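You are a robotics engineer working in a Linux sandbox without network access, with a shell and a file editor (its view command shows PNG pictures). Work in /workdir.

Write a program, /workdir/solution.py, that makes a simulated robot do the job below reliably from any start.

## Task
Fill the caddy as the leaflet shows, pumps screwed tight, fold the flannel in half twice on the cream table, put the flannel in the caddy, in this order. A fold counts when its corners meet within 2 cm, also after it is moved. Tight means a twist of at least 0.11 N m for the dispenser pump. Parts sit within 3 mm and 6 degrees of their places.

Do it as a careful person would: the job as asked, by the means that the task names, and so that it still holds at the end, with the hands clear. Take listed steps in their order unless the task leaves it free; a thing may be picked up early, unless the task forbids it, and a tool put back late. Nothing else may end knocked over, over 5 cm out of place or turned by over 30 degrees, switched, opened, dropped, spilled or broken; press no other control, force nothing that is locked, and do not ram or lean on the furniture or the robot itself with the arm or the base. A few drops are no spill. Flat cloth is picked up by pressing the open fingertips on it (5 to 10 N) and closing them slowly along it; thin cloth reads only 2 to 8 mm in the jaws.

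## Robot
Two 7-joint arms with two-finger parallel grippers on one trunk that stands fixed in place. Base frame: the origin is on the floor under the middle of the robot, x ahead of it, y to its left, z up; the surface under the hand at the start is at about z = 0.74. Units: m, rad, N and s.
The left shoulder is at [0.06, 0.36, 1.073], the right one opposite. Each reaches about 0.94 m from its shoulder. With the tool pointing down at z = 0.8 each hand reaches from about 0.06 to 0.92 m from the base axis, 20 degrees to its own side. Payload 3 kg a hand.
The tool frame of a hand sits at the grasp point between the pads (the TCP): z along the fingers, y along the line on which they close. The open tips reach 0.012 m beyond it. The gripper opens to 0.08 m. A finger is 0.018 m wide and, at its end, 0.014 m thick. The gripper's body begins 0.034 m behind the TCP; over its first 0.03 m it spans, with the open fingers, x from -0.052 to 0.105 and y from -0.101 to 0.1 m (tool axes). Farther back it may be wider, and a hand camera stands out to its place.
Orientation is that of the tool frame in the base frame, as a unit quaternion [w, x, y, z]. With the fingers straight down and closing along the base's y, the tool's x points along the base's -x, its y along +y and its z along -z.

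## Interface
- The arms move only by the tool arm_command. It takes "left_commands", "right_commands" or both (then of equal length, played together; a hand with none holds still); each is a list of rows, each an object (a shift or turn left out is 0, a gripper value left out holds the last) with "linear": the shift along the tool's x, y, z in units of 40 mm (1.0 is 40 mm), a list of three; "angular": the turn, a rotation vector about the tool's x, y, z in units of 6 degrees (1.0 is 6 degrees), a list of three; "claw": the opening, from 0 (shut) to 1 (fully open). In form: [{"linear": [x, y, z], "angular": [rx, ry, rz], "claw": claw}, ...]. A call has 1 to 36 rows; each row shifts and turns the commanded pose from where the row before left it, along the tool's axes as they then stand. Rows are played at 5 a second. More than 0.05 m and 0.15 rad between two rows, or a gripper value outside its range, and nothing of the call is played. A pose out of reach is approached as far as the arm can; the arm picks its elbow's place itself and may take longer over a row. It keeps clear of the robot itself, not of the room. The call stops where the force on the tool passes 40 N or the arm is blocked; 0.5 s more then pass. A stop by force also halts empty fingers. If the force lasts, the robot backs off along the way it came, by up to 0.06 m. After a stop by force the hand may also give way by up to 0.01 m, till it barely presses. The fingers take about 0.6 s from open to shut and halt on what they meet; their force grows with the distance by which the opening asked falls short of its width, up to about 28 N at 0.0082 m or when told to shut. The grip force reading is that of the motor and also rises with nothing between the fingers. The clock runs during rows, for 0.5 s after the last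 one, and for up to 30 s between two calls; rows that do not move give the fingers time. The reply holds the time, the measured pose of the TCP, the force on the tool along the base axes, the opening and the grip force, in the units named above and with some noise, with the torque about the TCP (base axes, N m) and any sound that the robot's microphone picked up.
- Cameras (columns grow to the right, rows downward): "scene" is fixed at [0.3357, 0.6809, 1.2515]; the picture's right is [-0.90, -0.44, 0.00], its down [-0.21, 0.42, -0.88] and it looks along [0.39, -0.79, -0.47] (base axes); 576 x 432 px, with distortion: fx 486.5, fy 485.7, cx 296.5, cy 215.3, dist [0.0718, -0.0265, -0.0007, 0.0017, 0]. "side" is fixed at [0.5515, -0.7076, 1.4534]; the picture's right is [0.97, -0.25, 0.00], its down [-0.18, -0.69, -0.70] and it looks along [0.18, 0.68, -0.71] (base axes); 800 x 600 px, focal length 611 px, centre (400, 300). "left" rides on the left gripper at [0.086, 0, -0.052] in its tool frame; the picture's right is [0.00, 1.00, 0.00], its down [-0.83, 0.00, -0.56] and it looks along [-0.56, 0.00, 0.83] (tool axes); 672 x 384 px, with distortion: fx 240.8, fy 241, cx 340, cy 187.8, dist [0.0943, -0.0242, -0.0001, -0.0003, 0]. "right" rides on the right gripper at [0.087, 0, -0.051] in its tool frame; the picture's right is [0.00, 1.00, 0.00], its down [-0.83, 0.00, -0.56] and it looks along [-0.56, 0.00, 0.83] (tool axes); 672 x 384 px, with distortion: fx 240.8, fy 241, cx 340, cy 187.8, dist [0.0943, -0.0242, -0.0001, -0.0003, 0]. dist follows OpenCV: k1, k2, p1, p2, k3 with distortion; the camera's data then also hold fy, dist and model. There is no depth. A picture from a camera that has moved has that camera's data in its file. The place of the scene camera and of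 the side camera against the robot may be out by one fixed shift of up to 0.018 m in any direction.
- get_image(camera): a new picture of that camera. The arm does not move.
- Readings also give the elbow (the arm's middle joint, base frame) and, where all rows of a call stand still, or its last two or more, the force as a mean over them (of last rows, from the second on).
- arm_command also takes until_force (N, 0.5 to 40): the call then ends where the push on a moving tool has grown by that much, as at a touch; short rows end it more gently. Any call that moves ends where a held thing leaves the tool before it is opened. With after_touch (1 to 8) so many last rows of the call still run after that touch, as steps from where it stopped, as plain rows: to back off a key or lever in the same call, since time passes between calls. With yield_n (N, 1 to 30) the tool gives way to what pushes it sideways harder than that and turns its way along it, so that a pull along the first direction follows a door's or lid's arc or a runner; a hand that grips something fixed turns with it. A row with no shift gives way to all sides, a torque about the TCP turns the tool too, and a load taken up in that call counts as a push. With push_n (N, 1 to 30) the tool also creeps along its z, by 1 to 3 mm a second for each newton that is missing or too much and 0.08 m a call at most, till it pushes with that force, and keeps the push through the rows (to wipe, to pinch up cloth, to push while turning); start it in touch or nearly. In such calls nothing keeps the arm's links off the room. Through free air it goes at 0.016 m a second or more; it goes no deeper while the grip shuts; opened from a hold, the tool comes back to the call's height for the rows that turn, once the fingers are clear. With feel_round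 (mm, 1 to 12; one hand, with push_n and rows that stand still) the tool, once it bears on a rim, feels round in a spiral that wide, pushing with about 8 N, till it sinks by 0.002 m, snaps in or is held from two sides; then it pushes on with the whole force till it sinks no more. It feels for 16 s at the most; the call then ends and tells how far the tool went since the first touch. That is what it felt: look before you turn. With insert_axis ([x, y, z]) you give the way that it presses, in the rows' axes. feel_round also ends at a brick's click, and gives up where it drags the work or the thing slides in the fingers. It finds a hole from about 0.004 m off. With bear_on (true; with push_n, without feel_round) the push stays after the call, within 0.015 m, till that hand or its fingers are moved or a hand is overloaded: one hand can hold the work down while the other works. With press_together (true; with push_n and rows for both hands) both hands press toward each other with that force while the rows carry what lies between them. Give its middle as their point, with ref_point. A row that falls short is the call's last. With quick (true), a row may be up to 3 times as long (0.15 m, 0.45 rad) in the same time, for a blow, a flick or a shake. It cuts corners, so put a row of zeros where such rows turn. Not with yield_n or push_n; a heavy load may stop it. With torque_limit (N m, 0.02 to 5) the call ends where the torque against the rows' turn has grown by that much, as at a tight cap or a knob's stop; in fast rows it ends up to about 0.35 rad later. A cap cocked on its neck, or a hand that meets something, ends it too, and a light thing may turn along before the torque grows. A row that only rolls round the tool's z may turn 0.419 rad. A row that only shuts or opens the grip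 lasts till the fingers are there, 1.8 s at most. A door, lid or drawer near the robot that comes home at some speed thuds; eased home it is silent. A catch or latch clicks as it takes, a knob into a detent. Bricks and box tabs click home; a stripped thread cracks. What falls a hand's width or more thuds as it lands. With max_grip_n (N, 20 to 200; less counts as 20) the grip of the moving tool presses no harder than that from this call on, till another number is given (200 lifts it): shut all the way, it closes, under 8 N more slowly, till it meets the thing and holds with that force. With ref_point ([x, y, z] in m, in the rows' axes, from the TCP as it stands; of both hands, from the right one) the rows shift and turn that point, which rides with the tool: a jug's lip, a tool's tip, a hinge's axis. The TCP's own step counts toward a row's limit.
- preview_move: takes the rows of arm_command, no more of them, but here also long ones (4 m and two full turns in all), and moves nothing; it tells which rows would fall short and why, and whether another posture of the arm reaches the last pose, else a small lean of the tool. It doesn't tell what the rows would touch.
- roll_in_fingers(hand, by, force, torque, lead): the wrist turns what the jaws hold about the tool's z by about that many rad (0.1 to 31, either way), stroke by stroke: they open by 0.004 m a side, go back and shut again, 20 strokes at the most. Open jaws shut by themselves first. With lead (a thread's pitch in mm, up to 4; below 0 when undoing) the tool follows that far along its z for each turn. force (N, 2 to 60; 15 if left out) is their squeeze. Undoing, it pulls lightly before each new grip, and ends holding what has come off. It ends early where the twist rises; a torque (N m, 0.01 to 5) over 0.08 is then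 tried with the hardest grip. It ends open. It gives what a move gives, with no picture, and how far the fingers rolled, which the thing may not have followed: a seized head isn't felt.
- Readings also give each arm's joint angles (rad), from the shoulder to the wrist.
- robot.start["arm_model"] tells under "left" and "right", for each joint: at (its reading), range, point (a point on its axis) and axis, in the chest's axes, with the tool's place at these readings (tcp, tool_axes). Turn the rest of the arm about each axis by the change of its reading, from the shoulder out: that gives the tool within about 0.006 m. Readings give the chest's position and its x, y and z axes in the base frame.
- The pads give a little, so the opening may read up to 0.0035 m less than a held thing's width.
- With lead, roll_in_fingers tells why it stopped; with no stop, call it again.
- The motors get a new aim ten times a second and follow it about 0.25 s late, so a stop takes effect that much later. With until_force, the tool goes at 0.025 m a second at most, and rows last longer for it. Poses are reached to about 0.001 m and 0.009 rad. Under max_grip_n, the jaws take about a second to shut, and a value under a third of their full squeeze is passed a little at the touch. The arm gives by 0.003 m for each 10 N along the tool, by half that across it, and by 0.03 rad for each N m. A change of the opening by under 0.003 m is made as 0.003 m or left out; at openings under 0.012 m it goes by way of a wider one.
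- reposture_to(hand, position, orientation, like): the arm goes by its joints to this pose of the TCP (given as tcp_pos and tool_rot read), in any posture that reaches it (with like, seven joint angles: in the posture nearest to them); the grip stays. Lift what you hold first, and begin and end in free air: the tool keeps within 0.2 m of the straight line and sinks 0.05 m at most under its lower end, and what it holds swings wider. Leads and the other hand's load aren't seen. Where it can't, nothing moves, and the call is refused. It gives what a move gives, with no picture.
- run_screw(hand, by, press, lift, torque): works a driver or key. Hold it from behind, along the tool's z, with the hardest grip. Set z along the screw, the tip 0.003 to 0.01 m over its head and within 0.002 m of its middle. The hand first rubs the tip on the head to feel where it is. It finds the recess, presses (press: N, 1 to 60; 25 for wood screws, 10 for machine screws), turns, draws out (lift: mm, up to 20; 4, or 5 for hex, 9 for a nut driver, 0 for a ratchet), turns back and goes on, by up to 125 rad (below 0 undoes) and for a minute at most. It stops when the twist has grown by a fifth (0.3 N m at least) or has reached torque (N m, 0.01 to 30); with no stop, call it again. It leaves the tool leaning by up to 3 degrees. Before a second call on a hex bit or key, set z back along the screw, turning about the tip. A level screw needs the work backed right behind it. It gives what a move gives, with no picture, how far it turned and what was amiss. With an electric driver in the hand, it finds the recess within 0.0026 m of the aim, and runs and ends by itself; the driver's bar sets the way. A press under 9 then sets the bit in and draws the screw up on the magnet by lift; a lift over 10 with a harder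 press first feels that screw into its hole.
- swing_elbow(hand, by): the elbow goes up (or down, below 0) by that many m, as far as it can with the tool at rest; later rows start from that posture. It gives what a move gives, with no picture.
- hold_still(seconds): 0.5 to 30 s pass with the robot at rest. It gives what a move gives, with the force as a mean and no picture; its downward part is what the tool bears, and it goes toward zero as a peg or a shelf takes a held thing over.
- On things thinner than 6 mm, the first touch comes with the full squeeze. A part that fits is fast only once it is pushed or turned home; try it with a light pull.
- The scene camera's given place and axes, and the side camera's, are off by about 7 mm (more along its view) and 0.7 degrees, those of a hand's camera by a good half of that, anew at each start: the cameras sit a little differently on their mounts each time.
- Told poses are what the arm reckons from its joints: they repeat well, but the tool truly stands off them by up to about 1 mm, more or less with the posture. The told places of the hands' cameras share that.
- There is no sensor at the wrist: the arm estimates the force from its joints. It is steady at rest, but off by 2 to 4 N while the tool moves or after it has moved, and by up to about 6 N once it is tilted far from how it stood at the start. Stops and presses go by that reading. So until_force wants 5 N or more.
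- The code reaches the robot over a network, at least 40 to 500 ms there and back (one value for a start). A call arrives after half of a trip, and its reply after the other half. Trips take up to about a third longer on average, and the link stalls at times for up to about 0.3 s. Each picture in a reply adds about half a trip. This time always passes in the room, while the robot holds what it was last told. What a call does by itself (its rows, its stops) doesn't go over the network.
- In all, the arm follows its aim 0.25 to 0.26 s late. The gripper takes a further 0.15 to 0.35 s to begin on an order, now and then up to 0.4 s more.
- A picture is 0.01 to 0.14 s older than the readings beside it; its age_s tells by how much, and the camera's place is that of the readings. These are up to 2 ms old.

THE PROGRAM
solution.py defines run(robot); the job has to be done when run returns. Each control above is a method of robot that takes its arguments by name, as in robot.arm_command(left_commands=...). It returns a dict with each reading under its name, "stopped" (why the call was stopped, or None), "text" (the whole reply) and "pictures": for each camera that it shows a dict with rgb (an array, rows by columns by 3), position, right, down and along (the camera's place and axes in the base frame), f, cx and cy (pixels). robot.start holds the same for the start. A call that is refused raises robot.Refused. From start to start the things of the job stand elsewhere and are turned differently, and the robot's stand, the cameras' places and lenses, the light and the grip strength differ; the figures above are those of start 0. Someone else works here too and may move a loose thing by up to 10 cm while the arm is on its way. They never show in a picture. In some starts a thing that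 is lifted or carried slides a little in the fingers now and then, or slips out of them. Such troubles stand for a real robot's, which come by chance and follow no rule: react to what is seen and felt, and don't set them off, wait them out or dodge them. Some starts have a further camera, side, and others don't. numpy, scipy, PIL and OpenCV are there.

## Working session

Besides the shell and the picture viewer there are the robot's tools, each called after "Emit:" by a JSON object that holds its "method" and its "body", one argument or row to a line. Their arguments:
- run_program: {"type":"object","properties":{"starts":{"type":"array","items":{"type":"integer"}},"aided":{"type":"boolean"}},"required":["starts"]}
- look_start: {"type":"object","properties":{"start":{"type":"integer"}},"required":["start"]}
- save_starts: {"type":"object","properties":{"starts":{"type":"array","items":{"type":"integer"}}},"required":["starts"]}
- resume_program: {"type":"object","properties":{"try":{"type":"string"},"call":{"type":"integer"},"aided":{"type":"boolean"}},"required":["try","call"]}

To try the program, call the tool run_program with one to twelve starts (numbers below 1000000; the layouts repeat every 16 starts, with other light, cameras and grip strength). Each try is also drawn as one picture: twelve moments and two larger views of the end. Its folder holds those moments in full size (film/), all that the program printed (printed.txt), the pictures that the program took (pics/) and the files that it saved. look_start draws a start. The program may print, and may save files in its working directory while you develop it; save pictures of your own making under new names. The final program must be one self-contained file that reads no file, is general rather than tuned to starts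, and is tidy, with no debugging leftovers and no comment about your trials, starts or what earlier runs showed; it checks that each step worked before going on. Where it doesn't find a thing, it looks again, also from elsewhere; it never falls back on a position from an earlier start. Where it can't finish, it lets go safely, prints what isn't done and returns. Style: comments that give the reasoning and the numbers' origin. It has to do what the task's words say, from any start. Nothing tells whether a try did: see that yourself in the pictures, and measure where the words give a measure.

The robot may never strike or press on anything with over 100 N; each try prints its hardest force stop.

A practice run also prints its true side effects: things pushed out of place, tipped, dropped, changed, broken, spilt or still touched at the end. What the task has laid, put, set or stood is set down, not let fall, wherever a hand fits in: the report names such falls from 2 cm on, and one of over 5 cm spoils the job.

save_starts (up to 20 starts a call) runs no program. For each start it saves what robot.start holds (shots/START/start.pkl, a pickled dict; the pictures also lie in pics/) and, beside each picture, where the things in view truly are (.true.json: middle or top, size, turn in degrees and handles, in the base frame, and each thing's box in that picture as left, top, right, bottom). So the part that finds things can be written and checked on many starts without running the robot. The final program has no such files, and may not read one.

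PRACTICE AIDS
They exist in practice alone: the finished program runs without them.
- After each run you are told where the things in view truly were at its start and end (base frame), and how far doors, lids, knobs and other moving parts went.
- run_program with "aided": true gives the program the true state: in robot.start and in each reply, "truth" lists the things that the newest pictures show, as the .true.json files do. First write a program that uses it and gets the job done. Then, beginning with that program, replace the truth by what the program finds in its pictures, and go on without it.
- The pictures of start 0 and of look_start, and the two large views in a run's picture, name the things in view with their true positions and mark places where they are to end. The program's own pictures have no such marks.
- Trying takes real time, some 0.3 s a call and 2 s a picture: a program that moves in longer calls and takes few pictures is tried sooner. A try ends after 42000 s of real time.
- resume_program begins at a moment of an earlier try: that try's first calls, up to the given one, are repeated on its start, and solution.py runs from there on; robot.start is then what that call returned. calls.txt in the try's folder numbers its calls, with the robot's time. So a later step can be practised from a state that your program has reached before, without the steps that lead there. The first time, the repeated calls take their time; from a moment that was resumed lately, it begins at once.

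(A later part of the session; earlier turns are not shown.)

```bash
cd /workdir; cat src/50_motion.py src/60_scene.py
```

```text
# ---------------------------------------------------------------------------------------------
# Moving the arms
# ---------------------------------------------------------------------------------------------
WIDE = 0.08                          # the gripper's full opening
TIP = 0.012                          # how far the fingertips reach beyond the TCP
ROW_SHIFT, ROW_TURN = 0.048, 8.0     # just under a row's limits of 0.05 m and 0.15 rad
EYE, EYE_AXIS = np.array([0.086, 0.0, -0.052]), unit([-0.56, 0.0, 0.83])
EYE_TILT = 34.0                      # the angle between the camera's axis and the fingers
# The hand above the fingers: its slim body, the box on its back and the camera on its stalk.
HAND_BODY = np.vstack([shell([-0.032, -0.103, -0.09], [0.032, 0.103, -0.034]),
                       shell([-0.052, -0.045, -0.11], [-0.032, 0.045, -0.05]),
                       shell([0.04, -0.02, -0.09], [0.106, 0.02, -0.034])])
CRUISE = TABLE + 0.15                # over all that stands on the table: a fitted pump is 0.135 high


@functools.lru_cache(maxsize=32)
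def gripper(opening):
    """Points all over the hand, in the tool's frame. Above the pads the fingers splay outward."""
    y = opening / 2
    finger = np.vstack([shell([-0.009, y, -0.012], [0.009, y + 0.015, TIP]),
                        shell([-0.012, y + 0.005, -0.034], [0.012, y + 0.026, -0.012])])
    return np.vstack([finger, finger * [1, -1, 1], HAND_BODY])


def viewpoint(target, yaw, tilt, distance, roll=0.0):
    """The hand's pose that has its camera look at the target along `yaw`, `tilt` off the vertical."""
    R = tool(yaw, tilt - EYE_TILT)
    sight = R @ EYE_AXIS
    R = rotation(sight * math.radians(roll)) @ R
    return Pose(target - distance * sight - R @ EYE, R)


class Hand:
    """One arm with its gripper and camera, as last read."""

    def __init__(self, arms, name):
        self.arms, self.name = arms, name
        start = arms.robot.start
        self.shoulder = np.add(start['chest position'], start['arm_model'][name]['point'][1])
        self.mount, self.cream = np.zeros(6), None
        self.read(start)

    def read(self, reply):
        w, x, y, z = reply[self.name + '_tool_rot']
        self.pose = Pose(reply[self.name + '_tcp_pos'], Rotation.from_quat([x, y, z, w]).as_matrix())
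        self.aim = self.pose
        self.width = reply[self.name + '_grip_width']
        self.force = np.array(reply[self.name + '_contact_force'])

    def outward(self, p):
        return heading(np.subtract(p[:2], self.shoulder[:2]))

    def stretch(self, pose):
        """From shoulder to wrist. By arm_model the wrist is 0.207 behind the TCP and 0.088 aside."""
        z = pose.R[:, 2]
        arm = pose.p - 0.207 * z - self.shoulder
        return math.hypot(arm @ z, np.linalg.norm(arm - (arm @ z) * z) - 0.088)

    def twist(self, pose):
        """The hand's yaw against the arm, which is what the last joint has to give."""
        z = pose.R[:, 2]
        upright = rotation(np.cross(z, -UP) / np.sinc(math.acos(np.clip(-z[2], -1, 1)) / math.pi)) @ pose.R
        return wrap(heading(-upright[:, 0]) - self.outward(pose.p))

    def reaches(self, pose):
        # The elbow's stop leaves 0.70 m to the wrist. The last joint gives 119 degrees toward the
        # arm's own side and 209 the other way.
        inward = self.twist(pose) * -np.sign(self.shoulder[1])
        return self.stretch(pose) < 0.697 and -113 < inward < 150

    def leaning(self, p, yaw, toward=None, least=0.0):
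        """The pose at p with the least lean that is within the arm's reach."""
        toward = self.outward(p) if toward is None else toward
        for lean in np.arange(least, 60.0, 2.0):
            pose = Pose(p, tool(yaw, lean, toward))
            if self.stretch(pose) < 0.695:
                break
        return pose

    def move(self, *poses, **options):
        return self.arms.move({self: poses}, **options)

    def route(self, start, end):
        """The poses that lead from one to the other; a wide turn must go the way the wrist can."""
        twists = self.twist(start), self.twist(end)
        middle = (start.p + end.p) / 2
        turn = [self.leaning(middle, self.outward(middle) + np.mean(twists))]
        return turn * int(np.ptp(twists) > 140) + [end]

    def overhead(self, pose):
        """The pose raised till the whole hand is at cruising height, as near as the arm reaches."""
        pose = pose.shifted(UP * max(0.0, CRUISE - pose.points(gripper(WIDE))[:, 2].min()))
        while self.stretch(pose) > 0.695:
            pose = pose.shifted(at(towards(self.outward(pose.p)) * -0.003, 0.0))
        return pose

    def travel(self, pose, opening=WIDE):
        """Go up, across and down to a pose with the empty hand; the fingers move only once it is up."""
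        up, over = self.overhead(self.pose), self.overhead(pose)
        if dist(up.p, self.pose.p) > 0.002:
            self.arms.insist(self.move(up))
        self.arms.insist(self.move(*self.route(up, over), pose, opening=opening, settle=1))

    def grip(self, opening):
        self.arms.grip([self], opening)

    def look(self):
        picture = self.arms.robot.get_image(camera=self.name)['pictures'][self.name]
        shot = Shot(picture, self.pose, self.width, self.mount, self.cream)
        self.cream = shot.cream if self.cream is None else self.cream
        return shot


class Arms:
    """Turns poses into rows of arm_command and keeps the readings."""

    def __init__(self, robot):
        self.robot, self.stopped = robot, None
        self.left, self.right = self.hands = Hand(self, 'left'), Hand(self, 'right')

    def call(self, control, **arguments):
        reply = getattr(self.robot, control)(**arguments)
        self.stopped = reply.get('stopped')
        for hand in self.hands:
            hand.read(reply)
        return reply

    def play(self, paths, openings, pressing=False, **options):
        """Play one pose and one opening (or None) a row for each hand. Tells whether they arrived.

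        Rows count from the commanded pose. In free air that is the measured one; a hand that
        is `pressing` stands off it by what the arm gives, so its aim is remembered.
        """
        for first in range(0, len(openings), 36):
            commands = {}
            for hand, path in paths.items():
                rows, before = [], hand.aim
                for pose, opening in zip(path[first:first + 36], openings[first:first + 36]):
                    row = {'linear': (before.local(pose.p) / 0.04).tolist(),
                           'angular': (rotvec(before.R.T @ pose.R) / math.radians(6)).tolist()}
                    rows.append(row if opening is None else {**row, 'claw': float(np.clip(opening / WIDE, 0, 1))})
                    before = pose
                commands[hand.name + '_commands'] = rows
            ends = {hand: path[:first + 36][-1] for hand, path in paths.items()}
            self.call('arm_command', **commands, **options)
            if self.stopped or any(dist(hand.pose.p, end.p) > 0.009 or hand.pose.angle_to(end) > 5
                                   for hand, end in ends.items()):
                return False
            for hand, end in ends.items():
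                hand.aim = end if pressing else hand.pose
        return True

    def move(self, routes, speed=0.24, turn=ROW_TURN, opening=None, settle=0, **options):
        """Go straight from pose to pose, all hands in step."""
        paths = {hand: [hand.aim] for hand in routes}
        for stage in zip(*routes.values()):
            legs = [(hand, path[-1], pose) for (hand, path), pose in zip(paths.items(), stage)]
            count = math.ceil(max(max(dist(a.p, b.p) / min(speed / 5, ROW_SHIFT), a.angle_to(b) / turn, 1e-6)
                                  for _, a, b in legs))
            for hand, a, b in legs:
                paths[hand] += [a.between(b, k / count) for k in range(1, count + 1)]
        paths = {hand: path[1:] + path[-1:] * settle for hand, path in paths.items()}
        return self.play(paths, [opening] * len(next(iter(paths.values()))), **options)

    def insist(self, arrived):
        if not arrived:
            raise Trouble(self.stopped or 'an arm fell short of its aim')

    def grip(self, hands, opening):
        aims = [hand.aim for hand in hands]
        self.play({hand: [hand.aim] for hand in hands}, [opening])
        if not self.stopped:
            for hand, aim in zip(hands, aims):
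                hand.aim = aim


# ---------------------------------------------------------------------------------------------
# Keeping track of the caddy and its parts
# ---------------------------------------------------------------------------------------------
# Spots to look at when a thing's place is unknown; together they cover what the right hand reaches.
SEARCH = [(0.66, -0.08), (0.66, -0.27), (0.66, -0.46), (0.82, -0.25), (0.8, -0.48), (0.78, 0.05)]
LEAFLET_X = 0.95      # the leaflet, printed in the parts' colours, stands farther off than this
ON_END, ON_SIDE, ON_FACE = np.eye(3), rotation([0, math.pi / 2, 0]), rotation([math.pi / 2, 0, 0])
# How each may rest on a flat top. A fallen pump rolls on its collar till the spout touches.
ATTITUDES = {SOAP: (ON_END, ON_SIDE, ON_FACE), WASH: (ON_END, ON_SIDE), LOTION: (ON_END, ON_SIDE), HOLDER: (ON_END,),
             PUMP: (ON_SIDE @ yawed(27), ON_SIDE @ yawed(153))}
REST = {'left': Pose([0.5, 0.36, 1.03], tool()), 'right': Pose([0.5, -0.33, 1.03], tool(30))}


class Scene:
    """The rigid things, as last seen by the right hand's camera."""

    def __init__(self, hand):
        self.hand = hand
        self.things = [Thing(body) for body in (CADDY, SOAP, WASH, LOTION, HOLDER, PUMP, PUMP)]
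        self.caddy, self.soap, self.wash, self.lotion, self.holder, *self.pumps = self.things
        self.home = None        # where the caddy stood before the robot moved it
        self.load = []          # what has been put in the caddy
        self.heaps = []         # the flannel, as something to keep clear of

    def known(self, *but):
        return [thing for thing in self.things if thing.pose is not None and thing not in but]

    def loose(self):
        return self.known(*self.load)

    def riders(self):
        """The caddy and all that stands in it."""
        return [thing for thing in self.known() if self.caddy.under(thing.middle)]

    def shift_caddy(self, pose):
        shift = pose @ self.caddy.pose.inverse()
        for thing in self.riders():
            thing.pose = pose if thing is self.caddy else shift @ thing.pose

    def room(self, points, *but):
        """How near these points come to the table or to a thing on it."""
        middle = points.mean(0)
        return min([points[:, 2].min() - TABLE] + [thing.gap(points) for thing in self.known(*but) + self.heaps
                                                   if dist(middle[:2], thing.middle[:2]) < 0.35])

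    def view(self, xy, yaw, distance=0.3):
        """Look at a spot from 30 degrees off the vertical: from straight above, gloss hides colours."""
        for tilt in range(30, 60, 5):
            pose = self.hand.overhead(viewpoint(at(xy, TABLE + 0.04), self.hand.outward(xy) + yaw, tilt, distance))
            if dist(pose.points(EYE)[:2], xy) < (distance + 0.03) * math.sin(math.radians(tilt)):
                break
        self.hand.travel(pose)
        return self.hand.look()

    def best_fit(self, thing, starts, shots, freedoms=(ON_TABLE,)):
        """Take the best of the poses to which these starts lead, if edges and colour bear it out."""
        others, best = self.known(thing), (0.0, None)
        for start, ways in itertools.product(starts, freedoms):
            pose, share = align(thing.body, start, shots, others, ways=ways)
            colour = agreement(thing.body, pose, shots, others)
            # A fit that is free to tilt always does a little better, so it has to do clearly better.
            score = share + colour - 0.15 * (ways == ANY_WAY)
            if share > 0.5 and colour > 0.4 and score > best[0]:
                best = score, pose
        thing.pose = best[1] or thing.pose
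        return best[1] is not None

    def confirm(self, thing, shots):
        """Whether the thing is still about where it was; its pose is refined."""
        return self.best_fit(thing, [thing.pose], shots)

    def spot(self, thing, shots):
        """Search these pictures for the thing. A part seen before may have fallen and lean on something."""
        body, others = thing.body, self.known(thing)
        starts = [thing.pose] * (thing.pose is not None)
        freedoms = (ON_TABLE, ANY_WAY) if starts and body.grips else (ON_TABLE,)
        for shot in shots:
            if body is CADDY:
                starts.append(spot_caddy(shot, others)[0])
                continue
            free = shot.mask(body.colour) & shot.table_mask(0.03 if body is not HOLDER else 0.0)
            for other in others:
                if other.body.colour == body.colour:
                    free &= ~grown(shot.outline(other.pose.points(other.body.coloured)), 3)
            for blob in blobs(grown(free, 1), 120)[:3]:
                starts += [pose for pose in self.guess(shot, body, blob) if pose.p[0] < LEAFLET_X]
        return self.best_fit(thing, starts, shots, freedoms)

    def guess(self, shot, body, blob):
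        """How the body may rest where this blob shows: on the table, in the caddy; a pump in a hole too."""
        in_caddy = self.caddy.under(shot.on_level(np.argwhere(blob).mean(0)[::-1], TABLE + RIM))
        found = guesses(shot, body, blob, ATTITUDES[body], TABLE + FLOOR * in_caddy)
        for collar in (HOLDER.size[2], FLOOR + LOOSE) if body is PUMP else ():
            found += guesses(shot, body, blob, [ON_END], TABLE + collar - TUBE)
        return found

    def locate(self, thing):
        """Find the thing in two pictures from different sides: where it was, else anywhere."""
        for xy in ([] if thing.pose is None else [thing.middle[:2]]) + SEARCH:
            for _ in range(2):
                if not self.spot(thing, [self.view(xy, yaw) for yaw in (-35, 35)]):
                    break
                if dist(thing.middle[:2], xy) < 0.12:
                    return
                xy = thing.middle[:2]
        raise Trouble(f'the {thing.body.name} was not found')

    def relocate(self, thing):
        """Locate a thing anew. What stands in the caddy has moved with it."""
        before = thing.pose
        self.locate(thing)
        if thing is self.caddy:
            thing.pose, seen = before, thing.pose
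            self.shift_caddy(seen)

    def missing(self, shot):
        """The things in whose place this picture shows bare table."""
        return [thing for thing in self.known() if agreement(thing.body, thing.pose, [shot], self.known(thing)) < -0.3]

    def calibrate(self):
        """Find the caddy and, from three sides of it, how the hand's camera truly sits on its mount."""
        hand, caddy = self.hand, self.caddy
        for xy in sorted(SEARCH, reverse=True):
            start, share = spot_caddy(self.view(xy, 0), [])
            if share > 0.3:
                shots = []
                for yaw in (70, 0, -70):
                    hand.travel(viewpoint(start.points(CADDY.middle), yaw, 30, 0.28))
                    shots.append(hand.look())
                for pose in (start, start.turned(180)):
                    caddy.pose, share = align(CADDY, pose, shots, mount=hand.mount, reaches=(12, 8, 5, 3, 2.5, 2.5))
                    if share > 0.75:
                        self.home = caddy.pose
                        return
        raise Trouble('the caddy was not found')

    def survey(self):
        """Find all the parts: first along the table's near edge, then each one that is missing."""
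        for xy in SEARCH[:3]:
            shots = [self.view(xy, yaw) for yaw in (-35, 35)]
            for thing in self.things:
                if thing.pose is None and self.spot(thing, shots) and dist(thing.middle[:2], xy) > 0.14:
                    thing.pose = None
        for thing in self.things:
            if thing.pose is None:
                self.locate(thing)

    def calibrate_by_caddy(self, hand):
        """The other camera's mount, from the caddy, whose place is known by now."""
        for _ in range(3):
            self.hand.travel(Pose([0.45, -0.5, 1.05], tool()))
            shots = []
            for roll in (45, 0, -45):
                hand.travel(hand.overhead(viewpoint(self.caddy.middle, -50, 50, 0.44, roll)))
                shots.append(hand.look())
            hand.travel(REST[hand.name])
            if align(CADDY, self.caddy.pose, shots, self.known(self.caddy), ways=(), mount=hand.mount,
                     reaches=(9, 6, 4, 2.5, 2.5))[1] > 0.6:
                return
            hand.mount[:] = 0.0
            self.locate(self.caddy)
        raise Trouble('the two cameras do not agree on the caddy')
```

```bash
cd /workdir; cat src/65_planning.py src/67_sliding.py
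```

```text
# ---------------------------------------------------------------------------------------------
# Planning grasps and ways
# ---------------------------------------------------------------------------------------------
HOVER = 0.05            # a grasp is approached from this far above, after a last look
LEAST_ROOM = 0.003      # about twice the error with which things are seen
GOOD_ROOM = 0.012
UPRIGHT_REACH = 0.77    # from the shoulder, with the fingers straight down and 12 mm to spare

Plan = collections.namedtuple('Plan', 'cost held width opening goal')


def tilt_of(pose):
    return math.degrees(math.acos(np.clip(-pose.R[2, 2], -1, 1)))


def along(start, poses):
    """Poses along a route, some 15 mm or 6 degrees apart."""
    for end in poses:
        count = math.ceil(max(dist(start.p, end.p) / 0.015, start.angle_to(end) / 6, 1))
        yield from (start.between(end, k / count) for k in range(1, count + 1))
        start = end


def grasps(thing, most_lean):
    """Ways to take a thing with the pads flat on it: (pose of the hand, width between the pads)."""
    body, R = thing.body, thing.pose.R
    if body is PUMP:
        # The fingers keep off the spout of a standing pump, and take a lying one across its axis.
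        ways = ([(heading(R[:, 0]) + turn, COLLAR) for turn in (0, -30, 30)] if thing.upright
                else [(heading(R[:, 2]) + 90, COLLAR)])
    else:
        ways = [(heading(R[:, k]), body.size[k]) for k in range(3) if abs(R[2, k]) < 0.2 and body.size[k] < 0.065]
    for (across, width), side, height in itertools.product(ways, (-90, 90), body.grips):
        p = thing.pose.points(UP * height) if width < 0.05 else thing.middle
        for lean in range(-most_lean, most_lean + 1, 10):
            yield Pose(at(p, max(p[2], TABLE + TIP + 0.007)), tool(across + side, lean)), width


def alike(body, pose):
    """All the poses in which the body takes up the same space as in this one."""
    flips = [Pose([0, 0, 0], ON_END)] + [Pose(UP * body.size[2], ON_FACE @ ON_FACE)] * (body is SOAP)
    return [pose.turned(yaw) @ flip for yaw in np.arange(0, 360, body.symmetry) for flip in flips]


class Planner:
    """Tries out poses of the right hand against its reach and against the scene."""

    def __init__(self, scene):
        self.scene, self.hand = scene, scene.hand

    def room_at(self, pose, opening, *but):
        """The least room round the hand on its way down to a pose; none if that is out of reach."""
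        steps = [pose.shifted(UP * HOVER * k) for k in (0, 0.5, 1, 1.6)]
        if tilt_of(pose) > 62 or not all(map(self.hand.reaches, steps)):
            return 0.0
        return min(self.scene.room(step.points(gripper(opening)), *but) for step in steps)

    def transfer(self, thing, goals, most_lean):
        """The best way to bring a thing to one of the goals, or None: upright, roomy, with little turning."""
        plans = []
        for grasp, width in grasps(thing, most_lean):
            held = grasp.inverse() @ thing.pose
            room, opening = max((min(self.room_at(grasp, width + play, thing), GOOD_ROOM) + play / 5, width + play)
                                for play in (0.01, 0.016, 0.024))
            room -= (opening - width) / 5
            for goal in goals if room > LEAST_ROOM else ():
                put = goal @ held.inverse()
                least = min(room, self.room_at(put, width + 0.01, thing))
                if least > LEAST_ROOM:
                    twists = self.hand.twist(grasp), self.hand.twist(put)
                    cost = (tilt_of(grasp) + 1.5 * tilt_of(put) + 0.1 * np.abs(twists).sum()
                            + 3000 * (GOOD_ROOM - least) + 1000 * dist(held.points(thing.body.middle), 0.0))
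                    plans.append(Plan(cost, held, width, opening, goal))
        return min(plans, key=lambda plan: plan.cost, default=None)

    def carry(self, thing, held, start, end):
        """The lowest route from one pose of the hand to another on which it and its load pass freely."""
        points = np.vstack([gripper(0.05), held.points(thing.body.skin)])
        for z in np.arange(max(start.p[2], end.p[2]), TABLE + 0.3, 0.008):
            route = [start.raised_to(z)] + self.hand.route(start.raised_to(z), end.raised_to(z))
            if all(self.scene.room(pose.points(points), thing) > 0.008 for pose in along(route[0], route)):
                return route + [end]
        raise Trouble(f'there is no way for the {thing.body.name}')

    def set_aside(self, thing):
        """A way to stand a thing on the spot that is farthest from all else. For that the hand has to
        lean over a fallen thing's top; where it can't, the thing is first laid there, top sideways."""
        spots = [at(xy, TABLE + 0.02) for xy in itertools.product((0.62, 0.66, 0.7), np.arange(-0.6, 0.15, 0.03))
                 if dist(xy, self.hand.shoulder[:2]) < UPRIGHT_REACH - 0.03]
        others, R = self.scene.known(thing) + self.scene.heaps, thing.pose.R
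        spot = max(spots, key=lambda p: min(other.gap(p[None]) for other in others))[:2]
        outward = self.hand.outward(spot)
        standing = [pose for turn in (0, 45, 90, 135) if thing.body is not PUMP
                    for pose in alike(thing.body, Pose.standing(*spot, outward + turn))]
        lying = [resting(thing.body, yawed(outward + turn - heading(R[:, 2])) @ R, spot, TABLE)
                 for turn in (60, 90, 120, -60) if not thing.upright]
        return self.transfer(thing, standing, 60) or self.transfer(thing, lying, 60)


# ---------------------------------------------------------------------------------------------
# Planning slides. A pump is screwed with the fingers straight down, and the far pocket stands
# beyond that reach. So the caddy is slid nearer by one of its walls, and afterwards slid back.
# ---------------------------------------------------------------------------------------------
WALL_GRIP = 0.024       # the TCP's height on the caddy's wall: the tips stay 6 mm above its floor
WALL_OPENING = 0.024
MOST_PRYING = 0.03      # kg m: friction on more than this pries open pads 18 mm wide that press with 20 N
NEW_GRIP = 0.25         # taking hold anew takes as long as sliding so far
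POCKETS = Pose.standing(POCKET_X, 0.0, 0.0, 0.0)
# Steps to the neighbours on the grid, and knight's moves: a grip allows only some 25 degrees of direction.
STEPS = ([step for step in itertools.product((-1, 0, 1), repeat=3) if any(step)]
         + [(x, y, 0) for x, y in itertools.product((-2, -1, 1, 2), repeat=2) if abs(x) != abs(y)])


class SlideSearch:
    """A search over a grid of the caddy's poses: its middle pocket's place (20 mm) and its yaw (10 degrees)."""

    def __init__(self, scene):
        self.scene, self.start = scene, scene.caddy.pose
        self.riders = scene.riders()
        self.walls = CADDY.skin[CADDY.skin[:, 2] > RIM / 2]
        self.least = min(GOOD_ROOM, scene.room(self.start.points(self.walls), *self.riders) - 0.001)
        # The leaflet stands just behind the caddy, up to 6 degrees askew. Past LEAFLET_X the caddy
        # keeps in front of any such line that clears where it has stood.
        stood = np.vstack([pose.points(self.walls) for pose in (scene.home, self.start)])
        self.ys = np.arange(TOP[2], TOP[3], 0.01)
        lines = stood[:, 0] + 0.005 - 0.1 * np.abs(self.ys[:, None] - stood[:, 1])
        self.backs = np.maximum(lines.max(1), LEAFLET_X)

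    def wall_grips(self):
        """Grips on the caddy's walls, in its own frame, that have room beside what stands in it."""
        spots = ([((x, -0.095), 90) for x in (-0.04, 0.0, 0.05)] + [((0.127, y), 0) for y in (-0.06, 0.0, 0.06)]
                 + [((x, y), 0) for x in (-0.1255, -0.0672) for y in (-POCKET_Y, POCKET_Y)])
        grips = [Pose(at(xy, WALL_GRIP + abs(lean) * 1e-4), tool(across + side, lean))
                 for lean, (xy, across), side in itertools.product((0, 15, -15, 30, -30), spots, (-90, 90))]
        return [grip for grip in grips if all(
            thing.gap((self.start @ grip).points(gripper(WALL_OPENING)) + UP * above) > LEAST_ROOM
            for thing in self.riders for above in (0.0, HOVER / 2, HOVER))]

    @functools.lru_cache(maxsize=4096)
    def pose(self, node):
        return (self.start @ POCKETS).shifted(at(node, 0.0) * 0.02).turned(10 * node[2]) @ POCKETS.inverse()

    @functools.lru_cache(maxsize=4096)
    def free(self, node):
        pose, home = self.pose(node), self.scene.home
        points = pose.points(self.walls)
        return (np.all(points[:, 0] < np.interp(points[:, 1], self.ys, self.backs)) and points[:, 0].min() > TOP[0] - 0.02
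                and abs(pose.p[1] - home.p[1] - 0.08) < 0.2 and pose.angle_to(home) < 65
                and self.scene.room(points, *self.riders) > self.least)

    def holds(self, node, grip):
        pose = self.pose(node) @ grip
        return (self.scene.hand.reaches(pose) and self.scene.hand.reaches(pose.shifted(UP * HOVER))
                and self.scene.room(pose.points(gripper(WALL_OPENING)), *self.riders) > 2 * LEAST_ROOM)

    @functools.lru_cache(maxsize=4096)
    def steps(self, turns, grip):
        """The steps from this yaw on which the table's friction doesn't pry the grip open, with their effort.

        The caddy weighs about 0.3 kg and each part 0.15 kg; the weight is spread about 0.09 m round
        its centre. Friction is shared between shift and turn in the ratio of the two.
        """
        load = 0.15 * sum(thing.body not in (CADDY, PUMP) for thing in self.riders)
        centre, spread, found = POCKETS.p * load / (0.3 + load), 0.09, []
        for x, y, turn in STEPS:
            shift = self.pose((0, 0, turns)).local(self.pose((x, y, turns + turn)).points(centre)) - centre
            arc = spread * math.radians(10 * turn)
            way = math.hypot(np.linalg.norm(shift), arc)
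            prying = (0.3 + load) * abs(spread * arc + np.cross(centre - grip.p, shift)[2]) / way
            found += [((x, y, turn), way * (1 + prying / MOST_PRYING / 2))] * int(prying < MOST_PRYING)
        return found

    def routes(self, penalty):
        """Lists of legs (grip, poses), by rising effort plus penalty(last pose), both in m."""
        grips, queue, done, order = self.wall_grips(), [], set(), itertools.count()

        def push(effort, node, grip, path):
            if (node, grip) not in done:
                heapq.heappush(queue, (effort, next(order), node, grip, path))

        push(0.0, (0, 0, 0), None, [])
        while queue and queue[0][0] < math.inf:
            effort, _, node, grip, path = heapq.heappop(queue)
            if node is None:
                yield [(grip, [self.pose(node) for _, node in leg]) for grip, leg in itertools.groupby(path, lambda s: s[0])]
            elif (node, grip) not in done:
                done.add((node, grip))
                if grip is None:
                    push(effort + penalty(self.pose(node)), None, None, path)
                    for grip in grips:
                        push(effort + NEW_GRIP + tilt_of(grip) / 300, node, grip, path)
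                elif self.free(node) and self.holds(node, grip):
                    push(effort, node, None, path)
                    for step, cost in self.steps(node[2], grip):
                        after = tuple(a + b for a, b in zip(node, step))
                        if max(map(abs, step)) < 2 or self.free(tuple(np.add(node, after) / 2)):
                            push(effort + cost, after, grip, path + [(grip, after)])
```

```bash
cd /workdir; cat src/70_filling.py
```

```text
# ---------------------------------------------------------------------------------------------
# Filling the caddy
# ---------------------------------------------------------------------------------------------
LEAD = 0.003                                      # the thread's pitch
THREAD = (LOOSE - TIGHT) / LEAD * 2 * math.pi     # rad: three whole turns, so the spout ends as it began
TWIST = 0.2                                       # N m: well over the 0.11 asked for, as the arm only estimates it
PAST_SPOUT = 0.07                                 # an opening that clears the spout, whichever way it points
# Where a part lands on a rim, it is tried again so far beside (in the hand's axes).
PROBES = np.array([(0, 0), (0, 0), (2, 0), (-2, 0), (0, 2), (0, -2), (3.5, 0), (-3.5, 0)]) / 1000

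Load = collections.namedtuple('Load', 'thing held width origin')


def misfit(thing, place):
    """How far a thing is from a place: (m, degrees)."""
    return (dist(thing.middle, place.points(thing.body.middle)),
            min(thing.pose.angle_to(pose) for pose in alike(thing.body, place)))


class Filling:
    """The leaflet's steps, done by the right hand."""

    def __init__(self, arms, scene):
        self.arms, self.scene, self.hand = arms, scene, scene.hand
        self.planner = Planner(scene)
        self.carried = None       # the Load in the hand
        self.doubts = set()       # things to be located again after a trouble
        self.pockets = {scene.soap: 0.0, scene.wash: -POCKET_Y, scene.lotion: POCKET_Y}

    def pocket(self, part):
        return self.scene.caddy.pose @ Pose.standing(POCKET_X, self.pockets[part], 0.0, FLOOR)

    def neck(self, bottle, height):
        """A pump's place on a bottle. The leaflet has the spouts toward the caddy's front."""
        return Pose(bottle.pose.points(UP * height), self.scene.caddy.pose.R)

    def check(self, *things):
        """One look: these things must be where they were thought to be, and no other one gone."""
        scene, shot = self.scene, self.hand.look()
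        before = [thing.pose for thing in things]
        gone = [thing for thing, pose in zip(things, before)
                if not scene.confirm(thing, [shot]) or misfit(thing, pose)[0] > 0.008]
        for thing, pose in zip(things, before) if gone else ():
            thing.pose = pose
        gone += [thing for thing in scene.missing(shot) if not self.carried or thing is not self.carried.thing]
        if gone:
            self.doubts.update(gone)
            raise Trouble(f'the {gone[0].body.name} is not where it was')
        return shot

    def descend(self, pose, force):
        """Go down slowly, stopping at a touch. One stop may be the force estimate's own noise."""
        for _ in range(2):
            if self.hand.move(pose, speed=0.025, settle=1, until_force=force):
                return True
            if self.hand.pose.p[2] - pose.p[2] < 0.008:
                break
        return False

    def grasp(self, thing, held, opening, width):
        """Close the fingers on a thing so that it has the pose `held` in the hand."""
        hand = self.hand
        hand.travel((thing.pose @ held.inverse()).shifted(UP * HOVER), opening)
        self.check(thing)
        self.doubts.add(thing)
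        pose = thing.pose @ held.inverse()
        if not self.descend(pose, 8):
            self.doubts.update(self.scene.loose())
            raise Trouble(f'the hand met something on its way to the {thing.body.name}')
        hand.grip(0.0)
        if abs(hand.width - width) > 0.0045:
            hand.grip(opening)
            raise Trouble(f'the fingers missed the {thing.body.name}')
        # The pads centre the thing and square it; the hand's own small miss stays in the other two axes.
        return held.shifted(hand.pose.local(pose.p) * [1, 0, 1])

    def follow(self, arrived=True):
        """After a move with something in the hand: is it still there, and where is it now?"""
        thing = self.carried.thing
        thing.pose = self.hand.pose @ self.carried.held
        if self.hand.width < self.carried.width - 0.007:
            self.carried, thing.pose = None, resting(thing.body, thing.pose.R, thing.middle[:2], TABLE)
            self.doubts.update(self.scene.loose())
            raise Trouble(f'the {thing.body.name} slipped out of the fingers')
        self.arms.insist(arrived)

    def refit_in_hand(self, shot, any_way):
        """Follow a slide in the fingers. One picture can't well tell sinking from other shifts, so
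        only sinking is looked for unless `any_way`; under 2.5 mm is within the fit's own error."""
        thing, held = self.carried[:2]
        fits = []
        for frame, ways, bonus in [(None, (2,), 0.2)] + [(self.hand.pose, IN_JAWS, 0.0)] * any_way:
            for sunk in (0.0, 0.006, 0.012):
                pose, share = align(thing.body, thing.pose.shifted(-UP * sunk), [shot], self.scene.known(thing),
                                    frame, ways, reaches=(10, 6, 4, 2.5))
                fits += [(share + bonus - 5 * sunk, pose)] * (share > 0.45)
        pose = max(fits, key=lambda fit: fit[0], default=(0, thing.pose))[1]
        if np.abs(pose.points(thing.body.corners) - thing.pose.points(thing.body.corners)).max() > 0.0025:
            seen = self.hand.pose.inverse() @ pose
            self.carried = self.carried._replace(held=seen.shifted([0.0, held.p[1] - seen.p[1], 0.0]))
            self.follow()

    def move_to(self, thing, plan, place, bases, depth):
        """Carry a thing to place(), which depends on the things `bases`, and lower it `depth` into there."""
        hand = self.hand
        variant = place().inverse() @ plan.goal
        self.carried = Load(thing, self.grasp(thing, plan.held, plan.opening, plan.width), plan.width, thing.pose)

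        def hand_pose(above):
            return (place() @ variant @ self.carried.held.inverse()).shifted(UP * above)

        route = self.planner.carry(thing, self.carried.held, hand.pose, hand_pose(depth + 0.014))
        self.follow(hand.move(route[0], speed=0.08))
        self.follow(hand.move(*route[1:], speed=0.14, turn=6, settle=2))
        for count, probe in enumerate(PROBES):
            self.refit_in_hand(self.check(*bases), any_way=count > 0)
            aside = at(towards(hand.pose.yaw) * probe[0] + towards(hand.pose.yaw + 90) * probe[1], 0.0)
            self.follow(hand.move(hand_pose(depth + 0.01).shifted(aside), speed=0.04, turn=3, settle=1))
            self.descend(hand_pose(-0.005).shifted(aside), 6)
            self.follow()
            if hand.pose.p[2] - hand_pose(0.0).p[2] < 0.009:
                return
            self.follow(hand.move(hand_pose(depth + 0.014), speed=0.06, settle=2))
        raise Trouble(f'the {thing.body.name} does not go into its place')

    def release(self, pose):
        """Let go of the load, which is taken to stand at this pose."""
        self.hand.grip(self.carried.width + 0.01)
        self.carried.thing.pose, self.carried = pose, None

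    def set_back(self):
        """Stand what is in the hand, if anything, where it came from."""
        if self.carried:
            thing, held, _, origin = self.carried
            pose = origin @ held.inverse()
            try:
                self.hand.move(*self.planner.carry(thing, held, self.hand.pose, pose.shifted(UP * 0.012)), speed=0.08)
                self.descend(pose.shifted(-UP * 0.004), 6)
            finally:
                self.release(origin)

    def recover(self):
        self.set_back()
        for thing in sorted(self.doubts, key=self.scene.things.index):
            self.scene.relocate(thing)
            self.doubts.remove(thing)

    def slide(self, grip, poses):
        """Slide the caddy over the table by one of its walls. Tells whether it was then seen at the end."""
        scene, hand = self.scene, self.hand
        self.grasp(scene.caddy, grip.inverse(), WALL_OPENING, 0.007)
        hand.move(*[(pose @ grip).raised_to(hand.pose.p[2]) for pose in poses], speed=0.07, turn=3, settle=1)
        reached = hand.pose @ grip.inverse()
        scene.shift_caddy(Pose.standing(*reached.xy, reached.yaw))
        hand.grip(WALL_OPENING)
        self.recover()
        return dist(scene.caddy.pose.p, poses[-1].p) < 0.008 and scene.caddy.pose.angle_to(poses[-1]) < 4

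    def bring_within_reach(self, part, works):
        """Slide the caddy to where works() holds and this part's pocket is in upright reach; if it
        can be, the pockets that take pumps too. Tells whether there was such a place."""
        scene, start = self.scene, self.scene.caddy.pose

        def beyond(pose):
            return np.array([max(dist(pose.points([POCKET_X, y, 0.0])[:2], self.hand.shoulder[:2]) - UPRIGHT_REACH, 0.0)
                             for y in (self.pockets[part], -POCKET_Y, POCKET_Y)])

        def penalty(pose):
            over = beyond(pose)
            return over @ [20, 3, 3] + NEW_GRIP * over.any() if over[0] < 0.6 * beyond(start)[0] else math.inf

        for legs in itertools.islice(SlideSearch(scene).routes(penalty), 12 if beyond(start)[0] else 0):
            scene.shift_caddy(legs[-1][1][-1])
            good = works()
            scene.shift_caddy(start)
            if good:
                all(self.slide(*leg) for leg in legs)
                return True
        return False

    def set_aside(self, thing):
        """Move a loose part to a free spot, where it can be taken from any side."""
        plan = self.planner.set_aside(thing)
        if plan:
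            self.move_to(thing, plan, lambda: plan.goal, [], 0.0)
            self.release(plan.goal)
            self.recover()
        return plan is not None

    def plan(self, thing, place, part):
        """A way to bring a thing to place(), which is over the pocket of `part`, with the fingers
        nearly upright; for that the caddy is brought nearer. Failing that the fingers lean more, or
        the thing itself or its neighbours are set aside. A pump taken so is gripped anew on its bottle."""
        def upright():
            return thing.upright and self.planner.transfer(thing, alike(thing.body, place()), 20 * (thing.body is not PUMP))

        def leaning():
            if thing.body is PUMP:
                return self.planner.transfer(thing, [place().turned(yaw) for yaw in range(0, 360, 30)], 60)
            return self.planner.transfer(thing, alike(thing.body, place()), 40)

        movable = sorted((other for other in self.scene.loose() if other in self.pockets or not other.upright),
                         key=lambda other: dist(other.middle, thing.middle))
        for _ in range(8):
            plan = upright()
            if not plan and (self.bring_within_reach(part, upright) or self.bring_within_reach(part, leaning)):
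                continue
            plan = plan or leaning()
            if plan:
                return plan
            moved = next(filter(self.set_aside, movable), None)
            if moved is None:
                break
            movable.remove(moved)
        raise Trouble(f'the {thing.body.name} cannot be taken where it is')

    def look_over(self, thing, place, *bases):
        """Lift the hand off a thing, and tell how far that is from place()."""
        self.hand.travel(self.hand.overhead(self.hand.pose))
        self.check(*bases, thing)
        return misfit(thing, place())

    def put_in(self, part):
        def place():
            return self.pocket(part)

        for _ in range(2):
            if not part.upright:
                self.set_aside(part)
        off, turned = misfit(part, place())
        if off > 0.004 or turned > 8:
            self.move_to(part, self.plan(part, place, part), place, [self.scene.caddy], RIM - FLOOR)
            self.release(place())
            off, turned = self.look_over(part, place, self.scene.caddy)
        # The pocket's play is within the 3 mm and 6 degrees allowed; the rest is the look's own error.
        if off > 0.004 or turned > 8:
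            raise Trouble(f'the {part.body.name} does not sit in its pocket')
        self.scene.load.append(part)
        self.doubts.clear()

    def screw(self, by, **options):
        """Roll the pump so far (rad), or till it is tight or off; one call lasts a minute at most.
        Returns how far that was, and whether the twist ended it."""
        rolled = 0.0
        for _ in range(3):
            reply = self.arms.call('roll_in_fingers', hand=self.hand.name, by=math.copysign(abs(by) - rolled, by),
                                   force=15, lead=math.copysign(LEAD * 1000, by), **options)
            rolled += abs(reply['fingers rolled'])
            if self.arms.stopped or rolled > abs(by) - 0.5:
                break
        self.hand.grip(PAST_SPOUT)
        return rolled, 'twist' in (reply.get('stopped') or '')

    def straddle(self, pump, bottle):
        """Bring the open fingers round the collar of a pump that is on its bottle, square on the neck.
        It isn't lifted again, since its thread may have caught; the first strokes centre it."""
        def pose(above):
            height = np.clip(bottle.pose.local(pump.pose.p)[2], TIGHT, LOOSE) + PUMP.grips[0] + above
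            outward = self.hand.outward(bottle.middle)
            return Pose(bottle.pose.points(UP * height), tool(outward + wrap(pump.pose.yaw + 90 - outward, 180)))

        for _ in range(3):
            if not self.hand.reaches(pose(HOVER)):
                self.bring_within_reach(bottle, lambda: True)
        self.hand.travel(pose(HOVER), PAST_SPOUT)
        self.check(self.scene.caddy, bottle)
        if not self.descend(pose(0.0), 8):
            self.doubts.update((self.scene.caddy, pump))
            raise Trouble('the hand met something on its way to the pump')

    def seen_down(self, pump, bottle):
        """Lift the hand and look whether the pump has run down its thread; None if that can't be told."""
        self.hand.travel(self.hand.overhead(self.hand.pose))
        shot = self.check(self.scene.caddy, bottle)
        starts = [self.neck(bottle, height).turned(yaw) for height in (TIGHT, LOOSE) for yaw in range(0, 360, 30)]
        if not self.scene.best_fit(pump, starts, [shot], [ON_THREAD]):
            return None
        return bottle.pose.local(pump.pose.p)[2] < (TIGHT + LOOSE) / 2

    def fit_pump(self, bottle):
        scene, hand = self.scene, self.hand
        pump = min((pump for pump in scene.pumps if pump not in scene.load),
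                   key=lambda pump: (pump.pose.R[2, 2] < 0.9, dist(pump.middle, bottle.middle)))

        def place():
            return self.neck(bottle, LOOSE)

        if misfit(pump, place())[0] > 0.02:
            self.move_to(pump, self.plan(pump, place, bottle), place, [scene.caddy, bottle], TUBE)
            # The wrist rolls about its own axis, so it must stand square on the neck.
            if dist(hand.pose.p, place().points(UP * PUMP.grips[0])) > 0.0025 or tilt_of(hand.pose) > 2:
                self.release(Pose(place().p, pump.pose.R))
        if not self.carried:
            self.straddle(pump, bottle)
        self.carried = None
        rolled, tight = self.screw(THREAD + 9, torque=TWIST)
        pump.pose = self.neck(bottle, TIGHT if tight else LOOSE)
        down = self.seen_down(pump, bottle)
        if not tight:
            raise Trouble('the pump did not come tight')
        if not (down or rolled > THREAD - 3):
            self.straddle(pump, bottle)
            self.screw(-THREAD)
            pump.pose = place()
            raise Trouble('the pump stuck on its thread')
        scene.load.append(pump)
        self.doubts.clear()

    def put_back(self):
        """Slide the caddy home, well within the 5 cm and 30 degrees allowed. The fold needs room
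        beside the bottles, so it may end a little to the right."""
        home = self.scene.home

        def penalty(pose):
            intrusion = max(pose.points([POCKET_X, -POCKET_Y, 0.0])[1] + 0.13, 0.0)
            off, turned = dist(pose.p, home.p), pose.angle_to(home)
            return 6 * intrusion + 3 * off + turned / 150 + 10 * max(off - 0.03, 0.0) + (off > 0.04 or turned > 18)

        for _ in range(4):
            if all(self.slide(*leg) for leg in next(SlideSearch(self.scene).routes(penalty))):
                break
        if dist(self.scene.caddy.pose.p, home.p) > 0.048 or self.scene.caddy.pose.angle_to(home) > 28:
            print('The caddy could not be slid all the way back.')
```

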